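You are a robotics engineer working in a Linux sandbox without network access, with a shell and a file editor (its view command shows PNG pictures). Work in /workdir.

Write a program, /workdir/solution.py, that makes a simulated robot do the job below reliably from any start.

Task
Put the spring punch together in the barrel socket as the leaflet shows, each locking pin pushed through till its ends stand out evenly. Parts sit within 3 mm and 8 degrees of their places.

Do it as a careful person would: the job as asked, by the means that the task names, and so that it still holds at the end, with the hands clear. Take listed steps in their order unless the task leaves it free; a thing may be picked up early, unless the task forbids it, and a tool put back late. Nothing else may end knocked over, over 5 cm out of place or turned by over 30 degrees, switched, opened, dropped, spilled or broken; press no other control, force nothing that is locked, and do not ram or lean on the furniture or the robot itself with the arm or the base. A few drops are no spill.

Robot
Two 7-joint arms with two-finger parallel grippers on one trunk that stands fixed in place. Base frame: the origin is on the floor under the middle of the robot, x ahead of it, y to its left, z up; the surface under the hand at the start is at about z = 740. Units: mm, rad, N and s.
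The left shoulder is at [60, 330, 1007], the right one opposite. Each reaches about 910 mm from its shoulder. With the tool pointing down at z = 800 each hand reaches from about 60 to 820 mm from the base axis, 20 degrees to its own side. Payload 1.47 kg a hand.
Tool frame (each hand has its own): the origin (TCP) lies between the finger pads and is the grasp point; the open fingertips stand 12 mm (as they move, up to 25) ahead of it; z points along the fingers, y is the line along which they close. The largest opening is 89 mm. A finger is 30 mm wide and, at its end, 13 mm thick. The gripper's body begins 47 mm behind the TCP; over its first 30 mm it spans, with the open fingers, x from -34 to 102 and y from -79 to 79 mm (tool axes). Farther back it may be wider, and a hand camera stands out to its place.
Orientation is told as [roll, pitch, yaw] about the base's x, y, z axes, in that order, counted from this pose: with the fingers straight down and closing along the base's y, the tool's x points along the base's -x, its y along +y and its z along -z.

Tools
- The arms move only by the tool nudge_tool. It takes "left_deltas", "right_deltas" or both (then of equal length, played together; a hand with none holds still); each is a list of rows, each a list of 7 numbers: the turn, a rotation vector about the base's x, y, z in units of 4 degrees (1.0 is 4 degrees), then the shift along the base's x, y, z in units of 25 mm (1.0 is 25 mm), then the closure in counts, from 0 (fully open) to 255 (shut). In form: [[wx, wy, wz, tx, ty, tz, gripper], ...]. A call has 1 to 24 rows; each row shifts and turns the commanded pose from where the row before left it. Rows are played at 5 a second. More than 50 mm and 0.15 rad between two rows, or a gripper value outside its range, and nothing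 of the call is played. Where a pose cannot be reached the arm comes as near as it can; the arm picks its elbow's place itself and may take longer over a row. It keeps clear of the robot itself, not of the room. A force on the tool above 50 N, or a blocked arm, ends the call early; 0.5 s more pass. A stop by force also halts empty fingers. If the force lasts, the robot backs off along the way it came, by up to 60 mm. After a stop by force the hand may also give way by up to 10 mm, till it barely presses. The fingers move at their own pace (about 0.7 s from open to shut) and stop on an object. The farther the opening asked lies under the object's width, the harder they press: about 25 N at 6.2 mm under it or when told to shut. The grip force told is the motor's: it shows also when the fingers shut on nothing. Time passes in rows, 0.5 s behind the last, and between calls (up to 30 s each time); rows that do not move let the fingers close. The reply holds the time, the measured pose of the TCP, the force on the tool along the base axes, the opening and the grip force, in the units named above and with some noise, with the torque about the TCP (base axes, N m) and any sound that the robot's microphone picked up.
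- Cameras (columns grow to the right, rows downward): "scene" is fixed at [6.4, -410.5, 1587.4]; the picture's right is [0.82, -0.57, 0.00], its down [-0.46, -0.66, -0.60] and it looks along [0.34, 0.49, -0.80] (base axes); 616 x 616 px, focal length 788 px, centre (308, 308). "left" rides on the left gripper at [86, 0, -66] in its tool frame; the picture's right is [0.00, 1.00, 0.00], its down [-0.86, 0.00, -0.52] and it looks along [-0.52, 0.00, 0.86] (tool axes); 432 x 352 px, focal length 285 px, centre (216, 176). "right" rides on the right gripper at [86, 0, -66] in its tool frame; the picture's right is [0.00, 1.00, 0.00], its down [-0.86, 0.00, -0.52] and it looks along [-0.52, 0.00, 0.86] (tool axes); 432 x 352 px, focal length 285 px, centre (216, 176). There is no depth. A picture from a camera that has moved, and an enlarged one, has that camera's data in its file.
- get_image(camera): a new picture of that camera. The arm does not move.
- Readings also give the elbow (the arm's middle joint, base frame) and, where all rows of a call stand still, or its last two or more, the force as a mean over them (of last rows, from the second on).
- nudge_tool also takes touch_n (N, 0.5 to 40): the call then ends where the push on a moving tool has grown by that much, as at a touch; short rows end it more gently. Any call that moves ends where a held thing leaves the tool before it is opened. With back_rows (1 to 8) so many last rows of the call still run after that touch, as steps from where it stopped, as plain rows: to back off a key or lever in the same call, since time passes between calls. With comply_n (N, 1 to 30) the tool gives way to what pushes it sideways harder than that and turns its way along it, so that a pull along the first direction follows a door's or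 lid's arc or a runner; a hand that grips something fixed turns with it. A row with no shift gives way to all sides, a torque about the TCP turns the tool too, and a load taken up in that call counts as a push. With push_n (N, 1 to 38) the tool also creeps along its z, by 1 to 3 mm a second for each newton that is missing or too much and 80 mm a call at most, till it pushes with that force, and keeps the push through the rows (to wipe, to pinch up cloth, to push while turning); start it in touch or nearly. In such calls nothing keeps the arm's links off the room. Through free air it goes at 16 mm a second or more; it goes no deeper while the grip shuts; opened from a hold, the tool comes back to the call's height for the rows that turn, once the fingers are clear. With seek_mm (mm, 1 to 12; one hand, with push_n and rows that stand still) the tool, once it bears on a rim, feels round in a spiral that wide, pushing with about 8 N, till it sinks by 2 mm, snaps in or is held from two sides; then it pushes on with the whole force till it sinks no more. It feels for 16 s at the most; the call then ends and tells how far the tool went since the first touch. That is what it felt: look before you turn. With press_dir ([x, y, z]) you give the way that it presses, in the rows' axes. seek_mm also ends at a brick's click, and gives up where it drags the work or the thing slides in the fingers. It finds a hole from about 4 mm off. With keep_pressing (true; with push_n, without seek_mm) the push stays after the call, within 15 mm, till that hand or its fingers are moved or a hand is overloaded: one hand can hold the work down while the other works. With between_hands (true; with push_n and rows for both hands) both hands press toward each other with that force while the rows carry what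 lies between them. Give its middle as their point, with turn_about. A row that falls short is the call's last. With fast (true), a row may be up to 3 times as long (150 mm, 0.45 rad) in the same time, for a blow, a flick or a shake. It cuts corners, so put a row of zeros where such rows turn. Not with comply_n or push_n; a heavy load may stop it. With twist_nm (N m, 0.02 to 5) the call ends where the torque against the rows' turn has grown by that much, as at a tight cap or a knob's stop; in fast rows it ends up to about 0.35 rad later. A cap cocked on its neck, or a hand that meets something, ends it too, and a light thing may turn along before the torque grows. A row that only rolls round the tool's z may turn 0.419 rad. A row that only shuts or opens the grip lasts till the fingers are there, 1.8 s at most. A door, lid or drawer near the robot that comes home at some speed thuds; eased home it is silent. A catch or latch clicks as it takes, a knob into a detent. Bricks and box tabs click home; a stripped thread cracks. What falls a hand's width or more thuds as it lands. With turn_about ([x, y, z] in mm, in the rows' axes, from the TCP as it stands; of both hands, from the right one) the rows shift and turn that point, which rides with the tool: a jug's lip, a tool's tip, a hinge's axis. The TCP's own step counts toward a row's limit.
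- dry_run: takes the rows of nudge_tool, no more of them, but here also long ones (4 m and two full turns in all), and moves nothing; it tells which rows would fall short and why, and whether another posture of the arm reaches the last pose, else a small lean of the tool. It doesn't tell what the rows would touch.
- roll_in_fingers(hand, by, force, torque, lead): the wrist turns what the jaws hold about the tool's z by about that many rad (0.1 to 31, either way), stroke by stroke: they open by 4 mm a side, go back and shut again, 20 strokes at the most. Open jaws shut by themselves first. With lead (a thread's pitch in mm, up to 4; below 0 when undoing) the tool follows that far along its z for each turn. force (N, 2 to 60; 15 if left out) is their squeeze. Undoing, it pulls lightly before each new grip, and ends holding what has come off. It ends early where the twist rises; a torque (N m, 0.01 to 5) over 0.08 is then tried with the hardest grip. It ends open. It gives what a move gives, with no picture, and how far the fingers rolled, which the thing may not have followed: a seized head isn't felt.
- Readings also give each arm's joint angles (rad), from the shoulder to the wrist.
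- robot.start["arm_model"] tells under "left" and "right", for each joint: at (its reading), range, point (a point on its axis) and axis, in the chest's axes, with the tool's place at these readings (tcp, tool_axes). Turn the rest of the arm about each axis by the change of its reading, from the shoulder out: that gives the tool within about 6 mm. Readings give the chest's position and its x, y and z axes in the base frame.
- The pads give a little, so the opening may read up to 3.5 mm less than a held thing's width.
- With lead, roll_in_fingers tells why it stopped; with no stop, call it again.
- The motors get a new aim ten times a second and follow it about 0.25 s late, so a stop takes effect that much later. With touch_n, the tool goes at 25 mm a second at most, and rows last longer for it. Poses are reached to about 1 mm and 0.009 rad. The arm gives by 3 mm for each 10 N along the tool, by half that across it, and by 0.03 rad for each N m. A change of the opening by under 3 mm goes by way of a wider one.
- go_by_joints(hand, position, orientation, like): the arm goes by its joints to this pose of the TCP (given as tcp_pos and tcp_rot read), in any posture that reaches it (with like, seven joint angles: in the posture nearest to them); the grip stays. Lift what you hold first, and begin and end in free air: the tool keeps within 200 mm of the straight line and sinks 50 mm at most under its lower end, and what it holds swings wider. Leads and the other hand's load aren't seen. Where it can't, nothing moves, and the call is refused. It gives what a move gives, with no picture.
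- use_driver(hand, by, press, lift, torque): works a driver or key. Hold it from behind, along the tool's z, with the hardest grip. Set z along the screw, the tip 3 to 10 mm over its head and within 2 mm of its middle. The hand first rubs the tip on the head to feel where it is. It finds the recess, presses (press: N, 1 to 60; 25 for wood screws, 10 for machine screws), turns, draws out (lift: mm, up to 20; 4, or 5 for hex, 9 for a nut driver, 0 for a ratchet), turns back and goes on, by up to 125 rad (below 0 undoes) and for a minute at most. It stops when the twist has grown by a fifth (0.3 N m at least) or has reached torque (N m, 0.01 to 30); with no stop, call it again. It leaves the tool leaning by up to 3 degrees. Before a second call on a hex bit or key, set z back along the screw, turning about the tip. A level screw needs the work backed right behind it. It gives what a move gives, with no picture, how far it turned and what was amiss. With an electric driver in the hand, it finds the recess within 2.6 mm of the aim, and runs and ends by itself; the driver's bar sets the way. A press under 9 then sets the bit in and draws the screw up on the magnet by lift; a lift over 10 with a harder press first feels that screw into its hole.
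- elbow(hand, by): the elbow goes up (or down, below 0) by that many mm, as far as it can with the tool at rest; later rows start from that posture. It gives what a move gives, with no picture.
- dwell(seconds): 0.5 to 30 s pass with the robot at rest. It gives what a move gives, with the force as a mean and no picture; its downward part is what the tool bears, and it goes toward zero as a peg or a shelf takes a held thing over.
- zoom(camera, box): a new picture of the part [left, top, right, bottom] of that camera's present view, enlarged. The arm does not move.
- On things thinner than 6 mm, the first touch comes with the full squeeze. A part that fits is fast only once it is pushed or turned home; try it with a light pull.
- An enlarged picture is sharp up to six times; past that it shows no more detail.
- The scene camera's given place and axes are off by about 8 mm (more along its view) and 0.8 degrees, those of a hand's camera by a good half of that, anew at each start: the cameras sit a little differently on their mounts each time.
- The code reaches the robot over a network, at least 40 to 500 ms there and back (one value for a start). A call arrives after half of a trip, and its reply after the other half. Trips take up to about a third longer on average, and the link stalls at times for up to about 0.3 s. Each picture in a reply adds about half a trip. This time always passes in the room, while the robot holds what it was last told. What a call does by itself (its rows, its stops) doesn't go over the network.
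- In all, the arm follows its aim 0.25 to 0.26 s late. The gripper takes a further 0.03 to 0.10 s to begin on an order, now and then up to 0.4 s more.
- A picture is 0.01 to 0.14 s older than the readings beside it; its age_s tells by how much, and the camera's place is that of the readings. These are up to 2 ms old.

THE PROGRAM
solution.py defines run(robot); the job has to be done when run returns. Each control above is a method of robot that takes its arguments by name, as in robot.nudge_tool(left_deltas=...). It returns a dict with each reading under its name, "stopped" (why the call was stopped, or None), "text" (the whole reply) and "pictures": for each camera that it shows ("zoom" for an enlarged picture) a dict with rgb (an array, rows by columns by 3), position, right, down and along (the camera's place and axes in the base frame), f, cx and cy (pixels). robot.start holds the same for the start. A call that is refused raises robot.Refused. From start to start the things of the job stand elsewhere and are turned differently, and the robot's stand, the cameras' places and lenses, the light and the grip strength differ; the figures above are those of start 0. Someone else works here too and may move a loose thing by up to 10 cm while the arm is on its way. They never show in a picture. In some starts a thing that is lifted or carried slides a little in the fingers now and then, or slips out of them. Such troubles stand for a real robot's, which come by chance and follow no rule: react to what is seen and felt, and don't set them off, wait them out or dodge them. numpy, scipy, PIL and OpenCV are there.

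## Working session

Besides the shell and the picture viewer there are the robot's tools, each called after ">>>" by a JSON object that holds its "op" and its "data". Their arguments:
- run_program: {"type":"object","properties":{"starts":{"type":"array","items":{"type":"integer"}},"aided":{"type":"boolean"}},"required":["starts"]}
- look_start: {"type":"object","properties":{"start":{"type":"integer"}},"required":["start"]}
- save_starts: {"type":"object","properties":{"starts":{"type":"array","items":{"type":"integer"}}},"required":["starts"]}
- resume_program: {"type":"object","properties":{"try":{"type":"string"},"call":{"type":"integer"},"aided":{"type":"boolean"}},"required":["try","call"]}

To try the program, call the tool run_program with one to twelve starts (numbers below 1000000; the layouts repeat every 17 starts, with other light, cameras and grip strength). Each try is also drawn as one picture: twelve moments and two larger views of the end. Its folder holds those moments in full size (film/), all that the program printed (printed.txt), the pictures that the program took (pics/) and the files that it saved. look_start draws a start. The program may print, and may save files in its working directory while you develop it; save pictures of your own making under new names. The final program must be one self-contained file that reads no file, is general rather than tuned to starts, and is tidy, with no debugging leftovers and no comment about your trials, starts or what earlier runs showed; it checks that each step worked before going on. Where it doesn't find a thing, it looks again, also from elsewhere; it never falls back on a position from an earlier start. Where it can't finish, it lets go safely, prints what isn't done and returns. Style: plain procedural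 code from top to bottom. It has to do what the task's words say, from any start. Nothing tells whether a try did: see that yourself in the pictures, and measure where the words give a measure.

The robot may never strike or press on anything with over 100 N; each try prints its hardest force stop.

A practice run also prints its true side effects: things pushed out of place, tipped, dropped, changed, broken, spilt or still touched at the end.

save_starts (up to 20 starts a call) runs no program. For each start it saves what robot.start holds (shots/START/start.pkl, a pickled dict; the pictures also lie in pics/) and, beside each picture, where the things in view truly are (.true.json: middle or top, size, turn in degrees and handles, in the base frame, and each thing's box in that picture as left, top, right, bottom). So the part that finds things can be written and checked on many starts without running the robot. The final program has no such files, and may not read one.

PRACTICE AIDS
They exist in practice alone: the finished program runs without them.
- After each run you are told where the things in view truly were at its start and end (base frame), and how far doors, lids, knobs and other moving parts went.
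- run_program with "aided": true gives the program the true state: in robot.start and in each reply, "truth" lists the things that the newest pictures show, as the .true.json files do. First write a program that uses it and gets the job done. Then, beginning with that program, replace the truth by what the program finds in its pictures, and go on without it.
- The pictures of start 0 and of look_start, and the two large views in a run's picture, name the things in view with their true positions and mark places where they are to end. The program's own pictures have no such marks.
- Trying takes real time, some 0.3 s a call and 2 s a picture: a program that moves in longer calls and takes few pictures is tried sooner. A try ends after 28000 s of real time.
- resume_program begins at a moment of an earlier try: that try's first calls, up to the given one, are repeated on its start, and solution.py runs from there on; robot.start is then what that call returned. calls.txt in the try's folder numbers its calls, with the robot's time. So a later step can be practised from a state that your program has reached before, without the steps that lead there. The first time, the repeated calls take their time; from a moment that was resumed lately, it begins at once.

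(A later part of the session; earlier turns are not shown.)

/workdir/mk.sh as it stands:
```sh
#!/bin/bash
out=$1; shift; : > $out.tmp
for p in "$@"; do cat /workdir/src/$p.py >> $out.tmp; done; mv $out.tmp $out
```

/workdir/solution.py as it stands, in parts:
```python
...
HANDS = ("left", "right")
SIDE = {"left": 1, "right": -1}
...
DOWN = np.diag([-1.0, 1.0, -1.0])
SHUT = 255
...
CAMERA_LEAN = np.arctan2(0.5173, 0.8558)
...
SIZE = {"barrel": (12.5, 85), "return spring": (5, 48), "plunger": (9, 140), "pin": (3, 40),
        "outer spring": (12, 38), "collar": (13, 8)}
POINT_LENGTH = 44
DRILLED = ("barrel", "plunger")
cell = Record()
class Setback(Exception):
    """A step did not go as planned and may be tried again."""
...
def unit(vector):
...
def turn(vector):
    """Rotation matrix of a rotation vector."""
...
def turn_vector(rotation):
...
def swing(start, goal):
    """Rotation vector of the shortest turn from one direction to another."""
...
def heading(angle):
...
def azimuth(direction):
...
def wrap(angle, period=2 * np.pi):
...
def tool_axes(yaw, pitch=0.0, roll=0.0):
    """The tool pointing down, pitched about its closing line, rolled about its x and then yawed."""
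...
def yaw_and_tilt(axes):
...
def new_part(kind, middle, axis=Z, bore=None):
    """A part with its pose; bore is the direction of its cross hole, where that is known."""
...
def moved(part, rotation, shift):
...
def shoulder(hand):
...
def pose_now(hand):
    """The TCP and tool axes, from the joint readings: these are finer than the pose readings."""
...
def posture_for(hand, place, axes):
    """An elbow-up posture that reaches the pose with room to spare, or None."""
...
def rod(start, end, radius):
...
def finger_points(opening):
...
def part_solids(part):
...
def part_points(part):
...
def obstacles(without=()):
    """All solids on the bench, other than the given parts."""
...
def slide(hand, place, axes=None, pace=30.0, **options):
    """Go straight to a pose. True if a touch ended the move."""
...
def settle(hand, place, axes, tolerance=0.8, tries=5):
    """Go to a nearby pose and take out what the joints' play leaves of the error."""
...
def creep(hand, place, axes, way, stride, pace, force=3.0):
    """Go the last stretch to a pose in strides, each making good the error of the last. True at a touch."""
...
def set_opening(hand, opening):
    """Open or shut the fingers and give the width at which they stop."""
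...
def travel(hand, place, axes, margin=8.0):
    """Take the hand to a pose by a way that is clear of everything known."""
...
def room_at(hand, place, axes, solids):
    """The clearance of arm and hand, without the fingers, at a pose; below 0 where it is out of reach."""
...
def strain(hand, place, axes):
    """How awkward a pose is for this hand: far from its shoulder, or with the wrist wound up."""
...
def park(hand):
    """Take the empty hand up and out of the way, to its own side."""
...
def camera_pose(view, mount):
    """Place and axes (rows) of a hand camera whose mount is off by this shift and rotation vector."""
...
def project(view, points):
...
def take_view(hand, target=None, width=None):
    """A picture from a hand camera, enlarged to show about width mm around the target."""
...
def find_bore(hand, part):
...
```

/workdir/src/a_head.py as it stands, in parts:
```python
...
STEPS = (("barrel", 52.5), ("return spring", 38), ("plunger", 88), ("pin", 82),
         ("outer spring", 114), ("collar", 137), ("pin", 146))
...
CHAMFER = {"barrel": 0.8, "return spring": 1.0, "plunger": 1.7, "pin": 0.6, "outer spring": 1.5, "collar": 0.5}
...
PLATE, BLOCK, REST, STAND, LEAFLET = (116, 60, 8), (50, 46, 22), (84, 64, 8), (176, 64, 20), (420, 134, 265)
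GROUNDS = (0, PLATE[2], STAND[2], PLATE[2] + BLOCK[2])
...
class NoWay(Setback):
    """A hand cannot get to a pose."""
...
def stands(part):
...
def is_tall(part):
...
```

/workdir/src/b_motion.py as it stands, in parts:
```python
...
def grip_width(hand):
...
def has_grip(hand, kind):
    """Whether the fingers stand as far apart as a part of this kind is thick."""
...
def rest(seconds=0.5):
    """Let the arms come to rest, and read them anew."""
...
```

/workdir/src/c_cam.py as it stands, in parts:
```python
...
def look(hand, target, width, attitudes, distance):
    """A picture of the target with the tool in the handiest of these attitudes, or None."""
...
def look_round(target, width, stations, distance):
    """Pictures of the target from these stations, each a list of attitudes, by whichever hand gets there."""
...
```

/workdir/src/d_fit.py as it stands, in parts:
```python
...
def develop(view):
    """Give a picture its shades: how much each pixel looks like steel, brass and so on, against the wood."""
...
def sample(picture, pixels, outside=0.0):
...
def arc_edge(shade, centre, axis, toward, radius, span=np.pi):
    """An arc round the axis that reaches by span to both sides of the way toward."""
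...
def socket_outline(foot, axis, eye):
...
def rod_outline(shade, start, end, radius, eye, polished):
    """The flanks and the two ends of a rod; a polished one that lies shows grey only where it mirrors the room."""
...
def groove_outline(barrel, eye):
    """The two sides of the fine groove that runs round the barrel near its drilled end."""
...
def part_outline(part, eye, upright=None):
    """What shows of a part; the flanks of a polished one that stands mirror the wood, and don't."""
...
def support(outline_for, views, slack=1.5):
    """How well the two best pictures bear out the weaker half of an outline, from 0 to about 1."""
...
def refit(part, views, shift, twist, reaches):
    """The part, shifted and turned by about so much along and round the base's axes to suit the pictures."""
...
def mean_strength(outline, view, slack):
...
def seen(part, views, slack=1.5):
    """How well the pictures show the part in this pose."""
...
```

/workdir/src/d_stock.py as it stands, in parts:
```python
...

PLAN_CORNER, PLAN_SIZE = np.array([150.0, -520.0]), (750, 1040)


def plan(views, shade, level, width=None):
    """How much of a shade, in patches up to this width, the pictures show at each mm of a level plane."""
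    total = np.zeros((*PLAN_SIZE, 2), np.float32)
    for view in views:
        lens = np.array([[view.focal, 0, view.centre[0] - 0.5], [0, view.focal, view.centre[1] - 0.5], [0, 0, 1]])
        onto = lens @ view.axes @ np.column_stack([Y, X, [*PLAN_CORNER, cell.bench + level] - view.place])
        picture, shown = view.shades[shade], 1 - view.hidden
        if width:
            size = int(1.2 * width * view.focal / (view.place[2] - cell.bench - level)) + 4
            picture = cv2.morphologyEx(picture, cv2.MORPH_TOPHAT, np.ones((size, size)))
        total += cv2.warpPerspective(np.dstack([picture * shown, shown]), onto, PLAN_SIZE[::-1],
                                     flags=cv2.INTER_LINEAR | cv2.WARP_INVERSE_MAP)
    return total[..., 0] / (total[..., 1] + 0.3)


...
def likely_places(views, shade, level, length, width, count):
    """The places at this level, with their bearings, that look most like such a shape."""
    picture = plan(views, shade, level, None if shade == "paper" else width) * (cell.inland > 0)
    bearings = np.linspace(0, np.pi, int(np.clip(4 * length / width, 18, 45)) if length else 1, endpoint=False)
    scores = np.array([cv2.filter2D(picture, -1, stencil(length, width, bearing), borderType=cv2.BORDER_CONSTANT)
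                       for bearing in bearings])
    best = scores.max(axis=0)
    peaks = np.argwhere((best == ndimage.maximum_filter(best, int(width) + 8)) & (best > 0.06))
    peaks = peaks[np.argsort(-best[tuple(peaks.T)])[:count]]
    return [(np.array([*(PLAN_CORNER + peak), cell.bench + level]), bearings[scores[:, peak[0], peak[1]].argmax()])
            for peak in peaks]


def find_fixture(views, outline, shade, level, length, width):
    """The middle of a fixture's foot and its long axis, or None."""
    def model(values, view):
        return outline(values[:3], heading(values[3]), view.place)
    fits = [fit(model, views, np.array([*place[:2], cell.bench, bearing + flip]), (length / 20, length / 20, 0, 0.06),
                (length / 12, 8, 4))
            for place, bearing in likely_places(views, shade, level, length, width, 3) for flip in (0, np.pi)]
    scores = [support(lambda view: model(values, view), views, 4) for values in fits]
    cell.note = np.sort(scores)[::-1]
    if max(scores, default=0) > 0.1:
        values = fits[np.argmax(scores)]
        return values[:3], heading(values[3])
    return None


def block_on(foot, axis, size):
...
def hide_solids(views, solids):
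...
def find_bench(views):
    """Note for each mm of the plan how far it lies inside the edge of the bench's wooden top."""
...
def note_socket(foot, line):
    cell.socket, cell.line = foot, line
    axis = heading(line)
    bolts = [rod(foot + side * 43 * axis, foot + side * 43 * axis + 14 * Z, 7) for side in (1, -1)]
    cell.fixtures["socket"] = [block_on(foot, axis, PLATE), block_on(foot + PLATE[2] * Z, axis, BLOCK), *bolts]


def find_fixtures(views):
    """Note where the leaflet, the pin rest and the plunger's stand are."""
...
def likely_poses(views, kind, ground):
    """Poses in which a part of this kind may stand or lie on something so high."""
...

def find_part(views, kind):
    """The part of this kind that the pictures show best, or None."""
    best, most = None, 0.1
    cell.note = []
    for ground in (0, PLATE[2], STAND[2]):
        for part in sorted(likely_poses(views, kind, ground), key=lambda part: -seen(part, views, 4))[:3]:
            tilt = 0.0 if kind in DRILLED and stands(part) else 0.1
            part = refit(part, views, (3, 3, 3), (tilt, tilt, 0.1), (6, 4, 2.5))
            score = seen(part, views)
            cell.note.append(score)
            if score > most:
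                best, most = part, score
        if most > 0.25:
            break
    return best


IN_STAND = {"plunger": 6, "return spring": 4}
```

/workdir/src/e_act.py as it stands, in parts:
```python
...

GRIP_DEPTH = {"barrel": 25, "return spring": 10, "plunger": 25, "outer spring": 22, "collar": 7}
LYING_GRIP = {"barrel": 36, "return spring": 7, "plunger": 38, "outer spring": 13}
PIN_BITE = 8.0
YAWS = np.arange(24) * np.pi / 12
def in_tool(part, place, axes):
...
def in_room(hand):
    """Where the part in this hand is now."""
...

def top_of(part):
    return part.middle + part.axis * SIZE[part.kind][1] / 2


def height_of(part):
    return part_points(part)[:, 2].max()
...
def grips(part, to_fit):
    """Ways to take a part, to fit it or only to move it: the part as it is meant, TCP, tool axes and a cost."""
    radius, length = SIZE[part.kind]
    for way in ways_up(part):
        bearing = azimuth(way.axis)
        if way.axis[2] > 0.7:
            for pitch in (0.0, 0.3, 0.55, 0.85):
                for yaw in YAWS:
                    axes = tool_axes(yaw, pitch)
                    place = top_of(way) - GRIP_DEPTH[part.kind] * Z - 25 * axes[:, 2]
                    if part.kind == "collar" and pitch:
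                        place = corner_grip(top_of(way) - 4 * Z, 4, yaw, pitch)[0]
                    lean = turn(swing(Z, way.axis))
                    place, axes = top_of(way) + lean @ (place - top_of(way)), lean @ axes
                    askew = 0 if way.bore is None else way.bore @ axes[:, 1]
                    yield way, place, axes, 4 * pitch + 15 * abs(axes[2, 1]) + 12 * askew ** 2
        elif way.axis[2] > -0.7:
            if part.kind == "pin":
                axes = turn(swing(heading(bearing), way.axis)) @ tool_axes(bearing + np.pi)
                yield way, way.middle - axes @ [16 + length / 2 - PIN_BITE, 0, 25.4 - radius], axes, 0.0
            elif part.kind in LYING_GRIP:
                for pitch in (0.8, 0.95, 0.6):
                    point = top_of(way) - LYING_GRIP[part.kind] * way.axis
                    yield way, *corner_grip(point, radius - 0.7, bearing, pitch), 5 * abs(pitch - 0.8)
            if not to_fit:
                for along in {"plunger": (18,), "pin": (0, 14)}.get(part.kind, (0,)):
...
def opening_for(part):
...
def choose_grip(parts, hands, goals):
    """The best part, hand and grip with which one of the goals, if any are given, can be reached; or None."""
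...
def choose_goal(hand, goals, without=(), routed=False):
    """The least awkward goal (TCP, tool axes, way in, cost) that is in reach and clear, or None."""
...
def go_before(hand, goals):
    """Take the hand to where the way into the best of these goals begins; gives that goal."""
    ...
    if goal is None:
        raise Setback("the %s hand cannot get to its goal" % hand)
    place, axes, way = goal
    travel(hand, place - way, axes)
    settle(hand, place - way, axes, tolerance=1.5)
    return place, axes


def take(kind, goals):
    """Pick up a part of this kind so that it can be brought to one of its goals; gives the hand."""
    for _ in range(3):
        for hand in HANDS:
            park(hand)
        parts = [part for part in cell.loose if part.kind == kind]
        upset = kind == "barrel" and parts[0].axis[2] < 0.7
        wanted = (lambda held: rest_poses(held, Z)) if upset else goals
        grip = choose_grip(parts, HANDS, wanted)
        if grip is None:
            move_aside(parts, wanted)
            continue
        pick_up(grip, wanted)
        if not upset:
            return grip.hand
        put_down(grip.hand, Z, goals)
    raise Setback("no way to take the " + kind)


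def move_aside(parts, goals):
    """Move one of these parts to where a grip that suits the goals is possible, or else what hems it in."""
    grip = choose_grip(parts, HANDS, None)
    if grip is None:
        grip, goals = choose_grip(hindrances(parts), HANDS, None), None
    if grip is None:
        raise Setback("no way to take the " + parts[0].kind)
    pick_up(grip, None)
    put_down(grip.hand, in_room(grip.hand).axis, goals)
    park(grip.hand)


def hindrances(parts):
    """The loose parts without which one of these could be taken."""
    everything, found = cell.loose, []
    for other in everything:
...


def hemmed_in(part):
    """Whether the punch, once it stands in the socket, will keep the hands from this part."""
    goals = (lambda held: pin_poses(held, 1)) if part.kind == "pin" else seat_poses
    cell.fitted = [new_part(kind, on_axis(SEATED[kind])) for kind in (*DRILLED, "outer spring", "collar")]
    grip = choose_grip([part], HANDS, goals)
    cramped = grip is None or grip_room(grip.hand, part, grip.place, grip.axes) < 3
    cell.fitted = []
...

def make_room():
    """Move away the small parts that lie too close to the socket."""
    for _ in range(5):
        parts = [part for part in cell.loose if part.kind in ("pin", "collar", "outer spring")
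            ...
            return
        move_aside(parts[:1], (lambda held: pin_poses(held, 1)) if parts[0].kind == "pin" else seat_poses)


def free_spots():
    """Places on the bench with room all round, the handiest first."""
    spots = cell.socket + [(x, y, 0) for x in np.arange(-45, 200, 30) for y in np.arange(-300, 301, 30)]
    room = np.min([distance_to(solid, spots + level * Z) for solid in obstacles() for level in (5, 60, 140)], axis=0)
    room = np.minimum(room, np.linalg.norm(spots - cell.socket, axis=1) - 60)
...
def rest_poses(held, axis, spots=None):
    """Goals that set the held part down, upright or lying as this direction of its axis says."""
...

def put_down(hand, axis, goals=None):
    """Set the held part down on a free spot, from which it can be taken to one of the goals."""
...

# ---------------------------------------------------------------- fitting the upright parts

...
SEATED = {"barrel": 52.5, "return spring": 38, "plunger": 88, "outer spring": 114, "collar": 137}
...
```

```bash
cd /workdir && python3 - <<'E'
p='/workdir/src/d_stock.py'; s=open(p).read()
s=s.lstrip('\n')
s=s.replace('''PLAN_CORNER, PLAN_SIZE = np.array([150.0, -520.0]), (750, 1040)
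''','''# The plan of the bench has a pixel to the mm; its corner lies so from the middle of the overview.
PLAN_CORNER, PLAN_SIZE = np.array([-200.0, -450.0]), (640, 960)
''')
s=s.replace("[*PLAN_CORNER, cell.bench + level]","[*cell.corner, cell.bench + level]").replace("(PLAN_CORNER + peak)","(cell.corner + peak)")
s=s.replace("    cell.note = np.sort(scores)[::-1]\n","")
s=s.replace('''    cell.fixtures["socket"] = [block_on(foot, axis, PLATE), block_on(foot + PLATE[2] * Z, axis, BLOCK), *bolts]
''','''    cell.fixtures["socket"] = [block_on(foot, axis, PLATE), block_on(foot + PLATE[2] * Z, axis, BLOCK), *bolts]
    cell.fixtures["unseen"] = [block_on(foot + side * 720 * Y, X, (1200, 400, 270)) for side in (1, -1)]
''')
s=s[:s.index('def find_part')]+'''def grounded(part, slack):
    """The part set square on the bench or on a fixture, if it is within so many mm of that."""
    radius, length = SIZE[part.kind]
    axis, rise = (Z, length / 2) if stands(part) else (unit(part.axis * [1, 1, 0]), radius)
    grounds = [IN_STAND[part.kind]] if stands(part) and part.kind in IN_STAND else GROUNDS
    level = min(cell.bench + rise + np.array(grounds), key=lambda level: abs(level - part.middle[2]))
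    if abs(level - part.middle[2]) < slack and np.linalg.norm(axis - part.axis) < 0.06 + 0.03 * slack:
        return new_part(part.kind, np.array([*part.middle[:2], level]), axis)
    return part


def find_part(views, kind):
    """The part of this kind that the pictures show best, or None; one that a close look has belied counts half."""
    best, most = None, 0.1
    for ground in GROUNDS:
        for part in sorted(likely_poses(views, kind, ground), key=lambda part: -seen(part, views, 4))[:3]:
            tilt = 0.0 if is_tall(part) else 0.1
            part = refit(part, views, (3, 3, 3), (tilt, tilt, 0.1), (6, 4, 2.5))
            belied = any(other.kind == kind and np.linalg.norm(other.middle - part.middle) < 12 for other in cell.belied)
            score = seen(part, views) / (1 + belied)
            if score > most:
                best, most = grounded(part, 6), score
        if most > 0.25:
            break
    return best


def take_stock(views):
    """Note the fixtures and the parts that are not yet in the punch. True if all of these were found."""
    for view in views:
        view.place, view.axes = camera_pose(view, cell.mount[view.hand])
        develop(view)
    find_bench(views)
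    find_fixtures(views)
    hide_solids(views, cell.fixtures["socket"][1:2] + [solid for part in cell.fitted for solid in part_solids(part)])
    wanted = [kind for kind, _ in STEPS[len(cell.fitted):]]
    cell.loose = []
    for kind in sorted(wanted, key=("barrel", "plunger", "collar", "outer spring", "pin", "return spring").index):
        part = find_part(views, kind)
        if part is not None:
            cell.loose.append(part)
            if kind != "collar":
                hide_solids(views, part_solids(part))
    return len(cell.loose) == len(wanted)


def overview(middle):
    """Pictures straight down on the bench round this place; each overview is taken from somewhere else."""
    cell.corner = middle[:2] + PLAN_CORNER
    middle = middle + 35 * heading(2.4 * cell.overviews) * (cell.overviews > 0)
    cell.overviews += 1
    views = []
    for hand, rows in (("left", (330, 190, 50)), ("right", (-270, -130, 10))):
        attitudes = [tool_axes(SIDE[hand] * yaw, CAMERA_LEAN) for yaw in (1.57, 0.8, 2.4)]
        for x, y in [(120, y) for y in rows] + [(-70, y) for y in rows[::-1]]:
            views.append(look(hand, middle + [x, y, 0], None, attitudes, 420))
    return [view for view in views if view is not None]


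def survey():
    """Take stock anew, with a second overview if a part is missing from the first."""
    views = overview(cell.socket)
    if not take_stock(views):
        take_stock(views + overview(cell.socket))


def calibrate(views, give, reaches):
    """Find from pictures of the socket how the cameras sit on the hands and, within give mm, where it is."""
    def model(values, view):
        view.place, view.axes = camera_pose(view, values[3:].reshape(2, 6)[HANDS.index(view.hand)])
        return socket_outline(np.array([*values[:2], cell.bench]), heading(values[2]), view.place)
    used = [any(view.hand == hand for view in views) for hand in HANDS]
    spread = np.concatenate([give * np.array([1, 1, 0.01]), *np.outer(used, [4, 4, 4, 0.01, 0.01, 0.01])])
    values = fit(model, views, np.concatenate([cell.socket[:2], [cell.line], *cell.mount.values()]), spread, reaches)
    cell.mount = dict(zip(HANDS, values[3:].reshape(2, 6)))
    note_socket(np.array([*values[:2], cell.bench]), values[2])
    return support(lambda view: model(values, view), views)


def find_socket():
    """Look the bench over till the socket is found; gives an overview that has it in the middle."""
    middle = np.array([330.0, -60.0, cell.bench])
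    for shift in (200 * X, 250 * Y - 200 * X, -500 * Y, 200 * X, 500 * Y, None):
        views = overview(middle)
        find_bench(views)
        found = find_fixture(views, socket_outline, "green", PLATE[2], *PLATE[:2])
        if found and np.linalg.norm(found[0] - middle) < 120:
            note_socket(found[0], azimuth(found[1]) % np.pi)
            return views
        if found or shift is not None:
            middle = found[0] if found else middle + shift
    raise Setback("the socket is not to be seen")


def get_bearings(again):
    """Find the socket, calibrate the cameras on it, first from afar and then close by, and take stock."""
    cell.mount = {hand: np.zeros(6) for hand in HANDS}
    far = find_socket()
    for hand in HANDS:
        calibrate([view for view in far if view.hand == hand], 0, (12, 8, 5))
    take_stock(far)
    cell.mount = {hand: np.zeros(6) for hand in HANDS}
    near = []
    for hand in HANDS[::-1]:
        views = [look(hand, cell.socket + 15 * Z, 170, [tool_axes(SIDE[hand] * yaw, pitch, roll)], distance)
                 for yaw, pitch, roll, distance in (
                     (0, 0, 0, 200), (0.8, -0.2, 0, 200), (1.57, 0, 0, 260), (1.57, 0.3, 0.8, 200), (1.57, 0.3, 0, 170),
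                     (1.57, 0.3, -0.8, 200), (3.14, 0.5, 0, 170), (3.14, 0, 0, 200), (4.71, 0, 0, 200))]
        views = [view for view in views if view is not None]
        if len(views) < 4 or calibrate(views, 4, (12, 8, 5, 3)) < 0.15:
            raise Setback("the %s camera does not show the socket well" % hand)
        near += views
    calibrate(near, 2, (2.5, 1.5))
    if not take_stock(far):
        take_stock(far + overview(cell.socket))


# ---------------------------------------------------------------- looking closely

def aim_at(part):
    """What to look at to see a part, and how wide the picture has to be."""
    if is_tall(part):
        return top_of(part) - 12 * Z, 80
    return part.middle, max(100, SIZE[part.kind][1] + 45)


def close_views(part):
    """Pictures of a part from three sides."""
    pitch = -0.2 * is_tall(part)
    stations = [[tool_axes(cell.line + offset + flip, pitch) for flip in (0, np.pi)] for offset in (-1.05, 0, 1.05)]
    return look_round(*aim_at(part), stations, 165)


def examine(part):
    """Correct a loose part's pose by close pictures, unless that has been done."""
    if part.examined:
        return
    views = close_views(part)
    tilt = 0.0 if is_tall(part) else 0.1
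    found = grounded(refit(part, views, (3, 3, 3), (tilt, tilt, 0.1), (8, 4, 2, 1.2)), 3)
    found = refit(found, views, (1, 1, 0), (0, 0, 0.03), (2, 1.2))
    if seen(found, views) < 0.12:
        cell.belied.append(part)
        raise Setback("the %s is not where it seemed to be" % part.kind)
    if is_tall(found):
        found.bore = find_bore(found, views)
        if found.bore is None:
            raise Setback("the %s's cross hole is not to be seen" % part.kind)
    elif part.kind == "barrel":
        found = max((found, new_part("barrel", found.middle, -found.axis)),
                    key=lambda way: sum(mean_strength(groove_outline(way, view.place), view, 2) for view in views))
    part.middle, part.axis, part.bore, part.examined = found.middle, found.axis, found.bore, True


def last_look(hand, part):
    """Correct a loose part's place by a picture from over the grip."""
    view = take_view(hand, *aim_at(part))
    found = refit(part, [view], (2, 2, 0), (0, 0, 0.05 * (not stands(part))), (6, 4, 2, 1.2))
    if mean_strength(part_outline(found, view.place), view, 1) < 0.15:
        raise Setback("the %s is no longer where it was" % part.kind)
    part.middle, part.axis = found.middle, found.axis


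'''
open(p,'w').write(s)

p='/workdir/src/e_act.py'; s=open(p).read().lstrip('\n')
s=s[:s.index('# ---------------------------------------------------------------- fitting the upright parts')]
s=s.replace('''GRIP_DEPTH = {"barrel": 25, "return spring": 10, "plunger": 25, "outer spring": 22, "collar": 7}
LYING_GRIP = {"barrel": 36, "return spring": 7, "plunger": 38, "outer spring": 13}
''','''# How far from its top a part is gripped where it stands, and where it lies; how much of a pin is gripped.
GRIP_DEPTH = {"barrel": 36, "return spring": 14, "plunger": 36, "outer spring": 30, "collar": 7}
LYING_GRIP = {"barrel": 36, "return spring": 7, "plunger": 48, "outer spring": 13, "collar": 4}
''')
s=s.replace('''def top_of(part):
    return part.middle + part.axis * SIZE[part.kind][1] / 2


''','')
s=s.replace("            elif part.kind in LYING_GRIP:\n","            else:\n")
s=s.replace('''        if way.axis[2] > 0.7:
            for pitch''','''        if way.axis[2] > 0.7 and part.kind != "pin":
            for pitch''')
s=s.replace('''    settle(hand, place - way, axes, tolerance=1.5)
    return place, axes
''','''    settle(hand, place - way, axes, tolerance=1.5)
    cell.retreat[hand] = place - way
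    return place, axes
''').replace('''raise Setback("the %s hand cannot get to its goal" % hand)''','''raise NoWay("the %s hand cannot get to its goal" % hand)''')
a=s.index('def take(kind, goals)'); b=s.index('def hindrances')
s=s[:a]+'''def take(kind, goals):
    """Pick up a part of this kind so that it can be brought to one of its goals; gives the hand."""
    for _ in range(4):
        parts = [part for part in cell.loose if part.kind == kind]
        if not parts:
            raise Setback("the %s is not to be seen" % kind)
        for part in parts:
            examine(part)
        upset = kind == "barrel" and not stands(parts[0])
        wanted = (lambda held: rest_poses(held, Z)) if upset else goals
        grip = choose_grip(parts, HANDS, wanted)
        if grip is None:
            move_aside(parts, wanted)
            continue
        pick_up(grip, wanted)
        if not upset:
            return grip.hand
        put_down(grip.hand, Z, goals)
    raise Setback("no way to take the " + kind)


def move_aside(parts, goals):
    """Move one of these parts to where a grip that suits the goals is possible, or else what hems it in."""
    grip = choose_grip(parts, HANDS, None)
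    if grip is None:
        grip, goals = choose_grip(hindrances(parts), HANDS, None), None
    if grip is None:
        raise Setback("no way to take the " + parts[0].kind)
    examine(grip.part)
    pick_up(grip, None)
    put_down(grip.hand, in_room(grip.hand).axis, goals)


'''+s[b:]
s=s.replace('''    goals = (lambda held: pin_poses(held, 1)) if part.kind == "pin" else seat_poses
    cell.fitted = [new_part(kind, on_axis(SEATED[kind])) for kind in (*DRILLED, "outer spring", "collar")]
    grip = choose_grip([part], HANDS, goals)
''','''    cell.fitted = [new_part(kind, on_axis(level)) for kind, level in STEPS if kind != "pin"]
    grip = choose_grip([part], HANDS, goals_for(part.kind, SEATED[part.kind]))
''')
s=s.replace('''def make_room():
    """Move away the small parts that lie too close to the socket."""
''','''def make_room(again):
    """Move away the small parts that lie too close to the socket."""
    if again:
        survey()
''').replace('''        move_aside(parts[:1], (lambda held: pin_poses(held, 1)) if parts[0].kind == "pin" else seat_poses)
''','''        examine(parts[0])
        move_aside(parts[:1], goals_for(parts[0].kind, SEATED[parts[0].kind]))
''')
s=s.replace('''    spots = cell.socket + [(x, y, 0) for x in np.arange(-45, 200, 30) for y in np.arange(-300, 301, 30)]
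''','''    spots = cell.socket + [(x, y, 0) for x in np.arange(-100, 201, 30) for y in np.arange(-300, 301, 30)]
    spots = spots[ndimage.map_coordinates(cell.inland, (spots[:, :2] - cell.corner).T, order=0) >= 60]
''')
a=s.index('def put_down(')
s=s[:a]+'''def put_down(hand, axis, goals):
    """Set the held part down on a free spot, from which it can be taken to one of the goals, if any are given."""
    held = cell.held[hand]
    for spot in free_spots():
        for option in sorted(rest_poses(held, axis, [spot]), key=lambda option: strain(hand, *option[:2])):
            part = moved(held, option[1], option[0])
            if choose_goal(hand, [option], routed=True) is None:
                continue
            if goals is None or choose_grip([part], HANDS, goals) is not None:
                set_down(hand, *go_before(hand, [option]))
                return
    raise Setback("no free spot for the " + held.kind)


def set_down(hand, place, axes):
    """Lower the hand to about this pose till the part is borne, and let go of it."""
    if not creep(hand, place + 8 * Z, axes, (place[2] + 8 - pose_now(hand)[0][2]) * Z, 25, 4):
        creep(hand, place - 6 * Z, axes, -14 * Z, 14, 1.5)
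    part = in_room(hand)
    cell.loose.append(grounded(part, 6))
    let_go(hand, max(height_of(part) + 50 - pose_now(hand)[0][2], 25) * Z)


def put_back(hand):
    """Set the held part down where it was taken or, if there is no way there, under the hand."""
    place, axes = cell.origin[hand]
    try:
        travel(hand, place + 65 * Z, axes, margin=4)
    except NoWay:
        place, axes = pose_now(hand)
        place = place - (part_points(in_room(hand))[:, 2].min() - cell.bench) * Z
    set_down(hand, place, axes)


def pick_up(grip, goals):
    """Look at the part once more from over the grip, take hold of it and lift it clear."""
    hand, part, kind = grip.hand, grip.part, grip.part.kind
    above = height_of(part) - grip.place[2] + 40
    travel(hand, grip.place + (above + 25) * Z, grip.axes)
    set_opening(hand, max(opening_for(part), 40))
    for _ in range(3):
        if np.linalg.norm(turn_vector(grip.axes @ cell.aim[hand][1].T)) > 0.2:
            travel(hand, grip.place + above * Z, grip.axes, margin=5)
        settle(hand, grip.place + above * Z, grip.axes, tolerance=3)
        last_look(hand, part)
        grip = choose_grip([part], [hand], goals)
        if grip is None:
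            raise Setback("no way to take the " + kind)
        if np.linalg.norm(turn_vector(grip.axes @ cell.aim[hand][1].T)) < 0.2:
            break
    set_opening(hand, opening_for(part))
    settle(hand, grip.place + above * Z, grip.axes, tolerance=1.2)
    cell.retreat[hand] = grip.place + above * Z
    flat = kind == "collar" or not stands(part)
    if not creep(hand, grip.place + 4 * Z, grip.axes, -(above - 4) * Z, 18, 6):
        creep(hand, grip.place - flat * 1.5 * Z, grip.axes, -4 * Z, 6, 1.5)
    if pose_now(hand)[0][2] > grip.place[2] + 2.5:
        raise Setback("the fingers came down on something at the " + kind)
    set_opening(hand, 0)
    if not has_grip(hand, kind):
        raise Setback("the fingers missed the " + kind)
    cell.origin[hand] = pose_now(hand)
    held = cell.held[hand] = in_tool(grip.way, *cell.origin[hand])
    held.middle[1] = held.axis[1] = 0
    held.sag = seeming_sag(hand) if is_tall(part) else None
    cell.loose = [other for other in cell.loose if other is not part]
    lift = max(cell.bench + 62 - part_points(part)[:, 2].min(), 20) if stands(part) and kind in IN_STAND else 20
    slide(hand, cell.aim[hand][0] + lift * Z, pace=8)
    cell.retreat[hand] = None
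    check_hold(hand)


def seeming_sag(hand):
    """How much lower than it should be the camera shows the top of the upright part in the hand."""
    part = in_room(hand)
    view = take_view(hand, *aim_at(part))
    return max(np.arange(-6, 34.0), key=lambda sag: mean_strength(
        part_outline(moved(part, np.eye(3), -sag * Z), view.place), view, 0.6))


def check_hold(hand):
    """Allow for it if an upright barrel or plunger has slid down between the fingers."""
    held = cell.held[hand]
    if held.sag is not None:
        slid = seeming_sag(hand) - held.sag
        if slid > 2:
            held.middle = held.middle - slid * held.axis


def let_go(hand, away):
    """Open the fingers a little and draw the hand back."""
    held, cell.held[hand] = cell.held[hand], None
    set_opening(hand, opening_for(held) - 2)
    slide(hand, cell.aim[hand][0] + away, pace=10)


'''
open(p,'w').write(s)
E
cat > src/f_fit.py <<'E'
# ---------------------------------------------------------------- fitting the upright parts

# The height over the bench of a part's middle where it meets the rim of what takes it.
MEETS = {"barrel": 72.5, "return spring": 119, "plunger": 121, "outer spring": 177, "collar": 162}

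# Where a part does not go in at once, it is tried at these offsets (mm, mm) and turns (rad).
TRIALS = ([(0, 0, 0)] + [(*(1.4 * heading(step * np.pi / 3))[:2], 0) for step in (0, 3, 1, 4, 2, 5)]
          + [(0, 0, 0.09), (0, 0, -0.09)]
          + [(*(2.6 * heading(step * np.pi / 3 + 0.5))[:2], 0.04 * (-1) ** step) for step in range(6)])


def on_axis(level):
    """The point of the punch's axis at this height over the bench, by the socket and the tops that were seen."""
    x, y, z = np.transpose([cell.socket] + [top_of(part) for part in cell.fitted if part.kind in DRILLED])
    return np.array([np.interp(cell.bench + level, z, x), np.interp(cell.bench + level, z, y), cell.bench + level])


def level_of(part):
    return part.middle[2] - cell.bench


def goals_for(kind, level):
    """What gives the goals of a held part of this kind whose place is at this height."""
    return (lambda held: pin_poses(held, level)) if kind == "pin" else seat_poses


def release_level(held):
    """Where a part is let go: in its place, but for the return spring, which the fingers cannot follow down."""
    if held.kind != "return spring":
        return SEATED[held.kind]
    return 96 - max(((finger_points(10) - held.middle) @ held.axis).min(), -12)


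def seat_poses(held):
    """Goals that hold a part upright over its place, with its cross hole, if known, along the plate."""
    level = release_level(held)
    way = (level - MEETS[held.kind] - 25 - POINT_LENGTH * (held.kind == "plunger")) * Z
    upright = turn(swing(DOWN @ held.axis, Z)) @ DOWN
    yaws = YAWS if held.bore is None else cell.line - azimuth(upright @ held.bore) + np.array([0, np.pi])
    return [(on_axis(level) - turn(yaw * Z) @ upright @ held.middle, turn(yaw * Z) @ upright, way, 0.0) for yaw in yaws]


def lower_in(hand, axes, mouth):
    """Lower the held part through this mouth till it touches something. True if it has gone in."""
    held = cell.held[hand]
    rim, seat = MEETS[held.kind], release_level(held)

    def place_at(level):
        return np.array([*mouth[:2], cell.bench + level]) - axes @ held.middle
    now = level_of(in_room(hand))
    settle(hand, place_at(now), axes, tolerance=1.5 if now > rim + 7 else 0.7)
    for level, stride, pace, force in ((rim + 3, 14, 4, 4), (rim - 5, 2.7, 1.3, 6), (seat + 3, 14, 3.5, 6),
                                       (seat - 2, 5, 1.5, 3)):
        if creep(hand, place_at(level), axes, (level - now) * Z, stride, pace, force) if level < now else False:
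            return level_of(in_room(hand)) < rim - 15
        if level > rim and now > rim + 7:
            settle(hand, place_at(level), axes, tolerance=0.7)
        now = min(now, level)
    return True


def fit_upright(part):
    """Fetch a part of this kind and lower it into this part's place."""
    hand = take(part.kind, seat_poses)
    axes = go_before(hand, seat_poses(cell.held[hand]))[1]
    check_hold(hand)
    mouth = on_axis(MEETS[part.kind] - SIZE[part.kind][1] / 2)
    for x, y, spin in TRIALS:
        if lower_in(hand, turn(spin * Z) @ axes, mouth + [x, y, 0]):
            break
        slide(hand, cell.aim[hand][0] + 5 * Z, pace=5)
    else:
        raise Setback("the %s does not go in" % part.kind)
    cell.fitted.append(part)
    let_go(hand, max(max(map(height_of, cell.fitted)) + 55 - cell.aim[hand][0][2], 20) * Z)


def bore_light():
    """How light it is down the barrel, where the dark coils of the return spring are to lie."""
    view = look_round(on_axis(80), 60, [[tool_axes(yaw, CAMERA_LEAN) for yaw in YAWS[::6]]], 150)[0]
    rings = np.array([arc_edge("light", on_axis(62), Z, X, radius)[1] for radius in (6, 7, 8)])
    return sample(view.shades["light"], project(view, rings)).mean()


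def is_in_place(part):
    """Whether the cameras show this part in the punch; if so, its pose is corrected."""
    if part.kind == "pin":
        return find_pin(part)
    if part.kind == "return spring":
        return bore_light() < cell.empty_bore - 0.35
    views = close_views(part)
    found = refit(part, views, (1.5, 1.5, 2), (0, 0, 0), (5, 3, 1.5))
    if seen(found, views) < 0.15 or np.linalg.norm(found.middle - part.middle) > 4.5:
        return False
    if part.kind in DRILLED:
        part.middle = refit(part, views, (1.5, 1.5, 0), (0, 0, 0), (4, 2, 1.2)).middle
        part.bore = find_bore(part, views)
    return True


def confirm(part):
    if not is_in_place(part):
        raise Setback("the %s is not in its place" % part.kind)


def line_up(plunger):
    """Turn the plunger till its slot and its hole run along the socket's plate, as the barrel's holes do."""
    for _ in range(4):
        error = 0.5 if plunger.bore is None else wrap(azimuth(plunger.bore) - cell.line, np.pi)
        if abs(error) < 0.075:
            return
        twist(plunger, -error)
        confirm(plunger)
    raise Setback("the plunger does not line up")


def hand_for(goals_of):
    """A hand that can reach one of the goals which this gives for it; best the one that is already out."""
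    for hand in sorted(HANDS, key=is_parked):
        if choose_goal(hand, goals_of(hand)) is not None:
            return hand
    raise NoWay("neither hand gets to the punch")


def twist(part, angle):
    """Grip the top of a fitted part and turn it by this angle."""
    place = top_of(part) + 4 * Z

    def goals_of(hand):
        return [(place, tool_axes(yaw), -40 * Z, 0.0) for yaw in YAWS
                if all(room_at(hand, place, tool_axes(yaw + share * angle), obstacles()) > 8 for share in (0.5, 1))
                and abs(posture_for(hand, place, tool_axes(yaw + angle / 2))[6]) < 2.9 - abs(angle) / 2]
    hand = hand_for(goals_of)
    axes = go_before(hand, goals_of(hand))[1]
    set_opening(hand, opening_for(part))
    if creep(hand, place, axes, -40 * Z, 20, 8):
        raise Setback("the fingers came down on the " + part.kind)
    settle(hand, place, axes)
    # The joints' play is taken up before the fingers shut.
    slide(hand, place, turn(np.sign(angle) * 0.02 * Z) @ axes)
    set_opening(hand, 0)
    cell.aim[hand] = place, axes = pose_now(hand)
    slide(hand, place, turn(angle * Z) @ axes)
    set_opening(hand, opening_for(part))
    slide(hand, place + 45 * Z, pace=10)


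# ---------------------------------------------------------------- fitting the pins

# A pin that is being pushed lies so against the side of the shut fingertips.
PUSHER = new_part("pin", np.array([35.0, 0, 21]), X)


def is_lower(level):
    return level < SEATED["outer spring"]


def host_radius(level):
    """The radius of what the pin at this height goes through."""
    return SIZE["barrel" if is_lower(level) else "plunger"][0]


def pin_poses(held, level, signs=(1, -1)):
    """Goals that hold a pin in its place; at the lower pin the hand has to lean clear of the plunger."""
    goals = []
    for direction in np.outer(signs, heading(cell.line)):
        flat = tool_axes(azimuth(direction) + np.pi)
        for roll in (0.95, -0.95, 1.1, -1.1) if is_lower(level) else (0.0, 0.5, -0.5):
            axes = turn(roll * direction) @ turn(swing(flat @ held.axis, direction)) @ flat
            goals.append((on_axis(level) - axes @ held.middle, axes, 46 * direction, 2 * abs(roll)))
    return goals


def fit_pin(pin):
    """Fetch a pin, feel it into the cross hole at this pin's place, let go and push it through."""
    level = level_of(pin)
    hand = take("pin", goals_for("pin", level))
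    place, axes = go_before(hand, pin_poses(cell.held[hand], level))
    direction, radius = axes @ cell.held[hand].axis, host_radius(level)
    for across, up, _ in [trial for trial in TRIALS if trial[2] == 0 or trial[0] != 0]:
        offset = across * np.cross(Z, direction) + up * Z
        mouth = place + offset - (radius + SIZE["pin"][1] / 2) * direction
        settle(hand, mouth - 7 * direction, axes, tolerance=1.5)
        if not creep(hand, mouth - 2 * direction, axes, 5 * direction, 5, 2.5):
            settle(hand, mouth - 2 * direction, axes, tolerance=0.6)
            if not creep(hand, mouth + 7 * direction, axes, 9 * direction, 3, 1.0):
                creep(hand, mouth + (radius + 15) * direction, axes, (radius + 8) * direction, 6, 1.5, force=4)
        depth = (pose_now(hand)[0] - mouth) @ direction
        if depth > (2 * radius - 1.5 if is_lower(level) else 12):
            break
        slide(hand, cell.aim[hand][0] - (max(depth, 0) + 6) * direction, pace=4)
    else:
        raise Setback("the pin does not go in")
    cell.fitted.append(pin)
    let_go(hand, -22 * direction)
    push_pin(hand, on_axis(level) + offset - axes @ PUSHER.middle, axes, direction)


def push_pin(hand, place, axes, direction):
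    """Push a pin with the side of the shut fingertips till the hand is at this place, and draw back."""
    set_opening(hand, 0)
    way = ((place - pose_now(hand)[0]) @ direction) * direction
    settle(hand, place - way, axes, tolerance=1.5)
    creep(hand, place, axes, way, 4, 1.5, force=8)
    slide(hand, cell.aim[hand][0] - 16 * direction, pace=8)


def stub_outlines(level, excess, eye):
    """For each end that shows of a pin that lies by excess off the middle: its two flanks and its end."""
    outlines = []
    for side in (1, -1):
        out, reach = side * heading(cell.line), SIZE["pin"][1] / 2 + side * excess - CHAMFER["pin"]
        if reach > host_radius(level) + 1.5:
            outlines.append(rod_outline("steel", on_axis(level) + reach * out,
                                        on_axis(level) + (host_radius(level) + 1) * out, 3, eye, True)[:3])
    return outlines


def find_pin(pin):
    """Whether a pin's ends show at its cross hole; if so, its middle is put where they tell."""
    level = level_of(pin)
    views = look_round(on_axis(level), 95, [[tool_axes(cell.line + side)] for side in (-np.pi / 2, np.pi / 2)], 190)

    def strength(excess):
        return np.mean([sum(mean_strength(stub[2:], view, 0.5) for stub in stub_outlines(level, excess, view.place))
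                        for view in views])
    excesses = np.arange(-24, 24.1, 0.25)
    strengths = np.array([strength(excess) for excess in excesses])
    best = excesses[strengths.argmax()]
    excess = excesses[(strengths > 0.9 * strengths.max()) & (abs(excesses - best) < 2)].mean()
    if support(lambda view: sum(stub_outlines(level, excess, view.place), []), views) < 0.1:
        return False
    pin.middle = on_axis(level) + excess * heading(cell.line)
    return True


def even_out(pin):
    """Push the end that stands out farther, till both stand out evenly."""
    level, overshoot = level_of(pin), 0.0
    for tolerance in (1.3, 1.3, 1.6, 2.0, 2.4):
        excess = (pin.middle - on_axis(level)) @ heading(cell.line)
        if abs(excess) < tolerance:
            return
        direction = -np.sign(excess) * heading(cell.line)
        goals = [(place, axes, (abs(excess) + 12) * direction, cost)
                 for place, axes, _, cost in pin_poses(PUSHER, level, [-np.sign(excess)])]
        hand = hand_for(lambda hand: goals)
        set_opening(hand, 0)
        place, axes = go_before(hand, goals)
        push_pin(hand, place - overshoot * direction, axes, direction)
        confirm(pin)
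        overshoot = np.clip(overshoot + 0.7 * (pin.middle - on_axis(level)) @ direction, -3, 3)
    raise Setback("the pin does not stand out evenly")


E
cat > src/g_run.py <<'E'
# ---------------------------------------------------------------- the job

def begin(robot):
    start = robot.start
    cell.robot, cell.reading = robot, start
    cell.chest = np.array([0.0, 0.0, start["chest position"][2]])
    cell.model = {hand: {key: np.array(value, float) for key, value in start["arm_model"][hand].items()}
                  for hand in HANDS}
    cell.focal = {hand: start["pictures"][hand]["f"] for hand in HANDS}
    cell.aim = {hand: pose_now(hand) for hand in HANDS}
    cell.closure = dict.fromkeys(HANDS, 0.0)
    cell.held, cell.origin, cell.retreat = (dict.fromkeys(HANDS) for _ in range(3))
    cell.bench, cell.overviews = 740.0, 0
    cell.loose, cell.fitted, cell.belied = [], [], []
    cell.fixtures = {"robot": [rod(shoulder(hand) - 270 * Z, shoulder(hand) + 70 * Z, 70) for hand in HANDS]
                     + [rod(np.array([-95.0, 0, 740]), np.array([-95.0, 0, 1600]), 40)]}


def clear_hands(again=False):
    """Draw the hands back from whatever they were doing, put down what they hold, and park them."""
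    rest(1.0)
    for hand in HANDS:
        cell.aim[hand] = pose_now(hand)
        if cell.held[hand] is not None and not has_grip(hand, cell.held[hand].kind):
            cell.held[hand] = None
        if cell.held[hand] is None and cell.closure[hand] == SHUT and grip_width(hand) > 2:
            set_opening(hand, grip_width(hand) + 10)
        if cell.retreat[hand] is not None:
            slide(hand, cell.retreat[hand], pace=6, touch_n=12)
        if cell.held[hand] is not None:
            put_back(hand)
        park(hand)


def do_step(number, again):
    """Do one of the leaflet's steps and check it; after a setback, first see how things stand."""
    kind, level = STEPS[number]
    del cell.fitted[number:]
    part = new_part(kind, on_axis(level), heading(cell.line) if kind == "pin" else Z)
    if again:
        cell.fitted.append(part)
        if not is_in_place(part):
            cell.fitted.pop()
            survey()
    if len(cell.fitted) == number:
        (fit_pin if kind == "pin" else fit_upright)(part)
        confirm(part)
    if kind == "barrel":
        cell.empty_bore = bore_light()
    elif kind == "plunger":
        line_up(part)
    elif kind == "pin":
        even_out(part)


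def check_lower_pin(again):
    """See that the later steps have left the lower pin as it was."""
    pin = next(part for part in cell.fitted if part.kind == "pin")
    confirm(pin)
    even_out(pin)


def persist(task, *arguments):
    """Carry out a task, anew after each setback. True once it is done."""
    for attempt in range(8):
        try:
            if attempt:
                clear_hands()
            task(*arguments, again=attempt > 0)
            return True
        except (Setback, cell.robot.Refused) as setback:
            print("Setback:", setback)
    return False


def run(robot):
    begin(robot)
    tasks = ([("park the hands", clear_hands), ("find the socket and the parts", get_bearings),
              ("make room round the socket", make_room)]
             + [("fit the %s (step %d)" % (kind, number + 1), do_step, number) for number, (kind, _) in enumerate(STEPS)]
             + [("check the lower pin", check_lower_pin)])
    while tasks and persist(*tasks[0][1:]):
        tasks.pop(0)
    persist(clear_hands)
    print("Not done: " + "; ".join(task[0] for task in tasks) if tasks else "The punch is assembled.")
E
cat > src/z_dev.py <<'E'


# ================================================================ DEV: records and comparisons with the truth
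import pickle, time, traceback, sys
np.set_printoptions(precision=1, suppress=True, linewidth=200)
NAMES = {"drilled barrel": "barrel", "return spring": "return spring", "pointed plunger": "plunger",
         "locking pin": "pin", "outer spring": "outer spring", "brass collar": "collar"}
DEV = Record(n=0, truth=[], calls=0, log=None, scores=[], t0=time.process_time())
_G = globals()


def log(*a):
    if DEV.log is None: DEV.log = open("log.txt", "w")
    print("[%d t%.0f v%d]" % (DEV.calls, cell.reading["time_s"], DEV.n), *a, file=DEV.log, flush=True)


class Spy:
    def __init__(self, robot):
        self.r, self.start, self.Refused = robot, robot.start, robot.Refused
    def __getattr__(self, name):
        def call(**kw):
            r = getattr(self.r, name)(**kw)
            DEV.calls += 1
            if r.get("truth") is not None: DEV.truth = r["truth"]
            if r.get("stopped") and "as much as was asked" not in r["stopped"]: log("   STOP", r["stopped"][:110])
            for l in r["text"].split("\n"):
                if any(w in l.lower() for w in ("sound", "heard", "thud", "click", "short")): log("   NOTE", l[:200])
            return r
        return call


def versus(part):
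    c = [t for t in DEV.truth if NAMES.get(t["name"]) == part.kind]
    if not c: return "%s at %s (no truth)" % (part.kind, part.middle)
    t = min(c, key=lambda t: np.linalg.norm(part.middle - t["centre"]))
    s = "%s at %s err %s tilt %.0f/%s" % (part.kind, part.middle, part.middle - t["centre"], np.degrees(np.arccos(min(1, abs(part.axis[2])))), t["tilt"])
    if part.bore is not None: s += " bore err %.1f" % np.degrees(wrap(azimuth(part.bore) - np.radians(t["yaw"]), np.pi))
    if part.kind == "pin": s += " yaw err %.1f" % np.degrees(wrap(azimuth(part.axis) - np.radians(t["yaw"]), np.pi))
    elif not stands(part): s += " yaw err %.1f" % np.degrees(wrap(azimuth(part.axis) - np.radians(t["yaw"] - 90)))
    return s


def after(name):
    def deco(f):
        inner = _G[name]
        def outer(*a, **k):
            try:
                r = inner(*a, **k)
            except Setback as e:
                if name in ("examine", "last_look"): log("  ", name, "FAILED", versus(a[-1]), DEV.scores[-1:], getattr(DEV, "ms", 0))
                raise
            f(r, *a, **k)
            return r
        _G[name] = outer
    return deco


@after("take_view")
def _(view, hand, target, width):
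    DEV.n += 1
    f = sys._getframe(); names = []
    while f: names.append(f.f_code.co_name); f = f.f_back
    tag = next((n for n in names if n in ("overview", "examine", "last_look", "seeming_sag", "bore_light", "find_pin", "is_in_place", "get_bearings")), "view")
    d = {k: v for k, v in vars(view).items() if k not in ("shades", "hidden")}
    d["rgb"] = cv2.imencode(".png", view.rgb, [cv2.IMWRITE_PNG_COMPRESSION, 1])[1]
    d.update(tag=tag, truth=DEV.truth, held=cell.held[hand] and dict(vars(cell.held[hand])), call=DEV.calls, target=target,
             socket=getattr(cell, "socket", None), line=getattr(cell, "line", None), corner=cell.corner, mount=dict(cell.mount),
             fitted=[dict(vars(p)) for p in cell.fitted], loose=[dict(vars(p)) for p in cell.loose])
    pickle.dump(d, open("v%03d_%s.pkl" % (DEV.n, tag.replace("_", "")), "wb"))
    if tag == "overview":
        DEV.all = getattr(DEV, "all", {}); DEV.all.update({(t["name"], tuple(t["centre"])): t for t in DEV.truth})


@after("support")
def _(r, *a, **k): DEV.scores = DEV.scores[-3:] + [round(float(r), 2)]
@after("mean_strength")
def _(r, *a, **k): DEV.ms = round(float(r), 2)
@after("seen")
def _(r, *a, **k): DEV.seen = round(float(r), 2)
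@after("find_part")
def _(r, views, kind):
    DEV.truth = list(DEV.all.values())
    log("   stock", kind + " NONE" if r is None else versus(r), r and "%.2f" % seen(r, views))
@after("take_stock")
def _(r, views): log("  stock done", r, len(views), list(cell.fixtures), "cpu %.0f" % (time.process_time() - DEV.t0))
@after("survey")
def _(r): DEV.all = {}
@after("get_bearings")
def _(r, again): DEV.all = {}; dump()
@after("calibrate")
def _(r, views, give, reaches): log("  calibrate", len(views), "%.2f" % r, cell.socket, "%.2f" % np.degrees(cell.line), *[(m * [1, 1, 1, 1e3, 1e3, 1e3]) for m in cell.mount.values()])
@after("examine")
def _(r, part): log("   examine", versus(part), DEV.seen)
@after("last_look")
def _(r, hand, part): log("   last look", hand, versus(part), DEV.ms)
@after("seeming_sag")
def _(r, hand): log("   sag", r, versus(in_room(hand)))
@after("pick_up")
def _(r, grip, goals): log("   picked", grip.hand, grip.part.kind, cell.held[grip.hand].middle, cell.held[grip.hand].axis * 57.3, "yaw %.0f" % np.degrees(yaw_and_tilt(pose_now(grip.hand)[1])[0]), "w", grip_width(grip.hand))
@after("set_down")
def _(r, hand, place, axes): log("   set down", cell.loose[-1].kind, cell.loose[-1].middle)
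@after("creep")
def _(r, hand, place, *a, **k):
    if r: log("    touch", "short by", place - pose_now(hand)[0], cell.reading[hand + "_force"], cell.held[hand] and in_room(hand).middle)
@after("lower_in")
def _(r, hand, axes, mouth): log("   lower_in", r, mouth, in_room(hand).middle)
@after("bore_light")
def _(r): log("   bore light %.2f" % r)
@after("is_in_place")
def _(r, part): log("  in place", r, versus(part), DEV.seen, DEV.scores[-1:], "off axis", part.middle - on_axis(level_of(part)))
@after("twist")
def _(r, part, angle): log("   twisted %.0f" % np.degrees(angle))


def dump():
    pickle.dump({k: v for k, v in vars(cell).items() if k not in ("robot", "reading", "inland")}, open("cell_%03d.pkl" % DEV.calls, "wb"))


_persist = persist
def persist(task, *arguments):
    def wrapped(*a, again):
        log("==", task.__name__, *[STEPS[n][0] for n in a], "again" * again, "cpu %.0f" % (time.process_time() - DEV.t0))
        dump()
        try:
            if task is do_step and not again and NEGATIVES and a[0] in (3, 4, 5, 6):
                kind, level = STEPS[a[0]]
                p = new_part(kind, on_axis(level), heading(cell.line) if kind == "pin" else Z)
                log("  negative check:"); is_in_place(p)
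            return task(*a, again=again)
        except Exception as e:
            log("SETBACK" if isinstance(e, Setback) else "ERROR " + traceback.format_exc(), e, "|", " < ".join(f.name for f in traceback.extract_tb(e.__traceback__)[::-1] if f.name not in ("outer", "wrapped")))
            dump()
            raise
    return _persist(wrapped, *arguments)


NEGATIVES = True
_run = run
def run(robot):
    _run(Spy(robot))
    log("end", "cpu %.0f" % (time.process_time() - DEV.t0))
E
echo 'cd /workdir; ./mk.sh solution.py a_head b_motion c_cam d_fit d_stock e_act f_fit g_run $1' > build.sh; chmod +x build.sh; ./build.sh z_dev; python3 -m pyflakes solution.py 2>&1 | head -20; python3 -c "import solution"; wc solution.py
```

```text
python3.13: No module named pyflakes
 1872 11081 86262 solution.py
```

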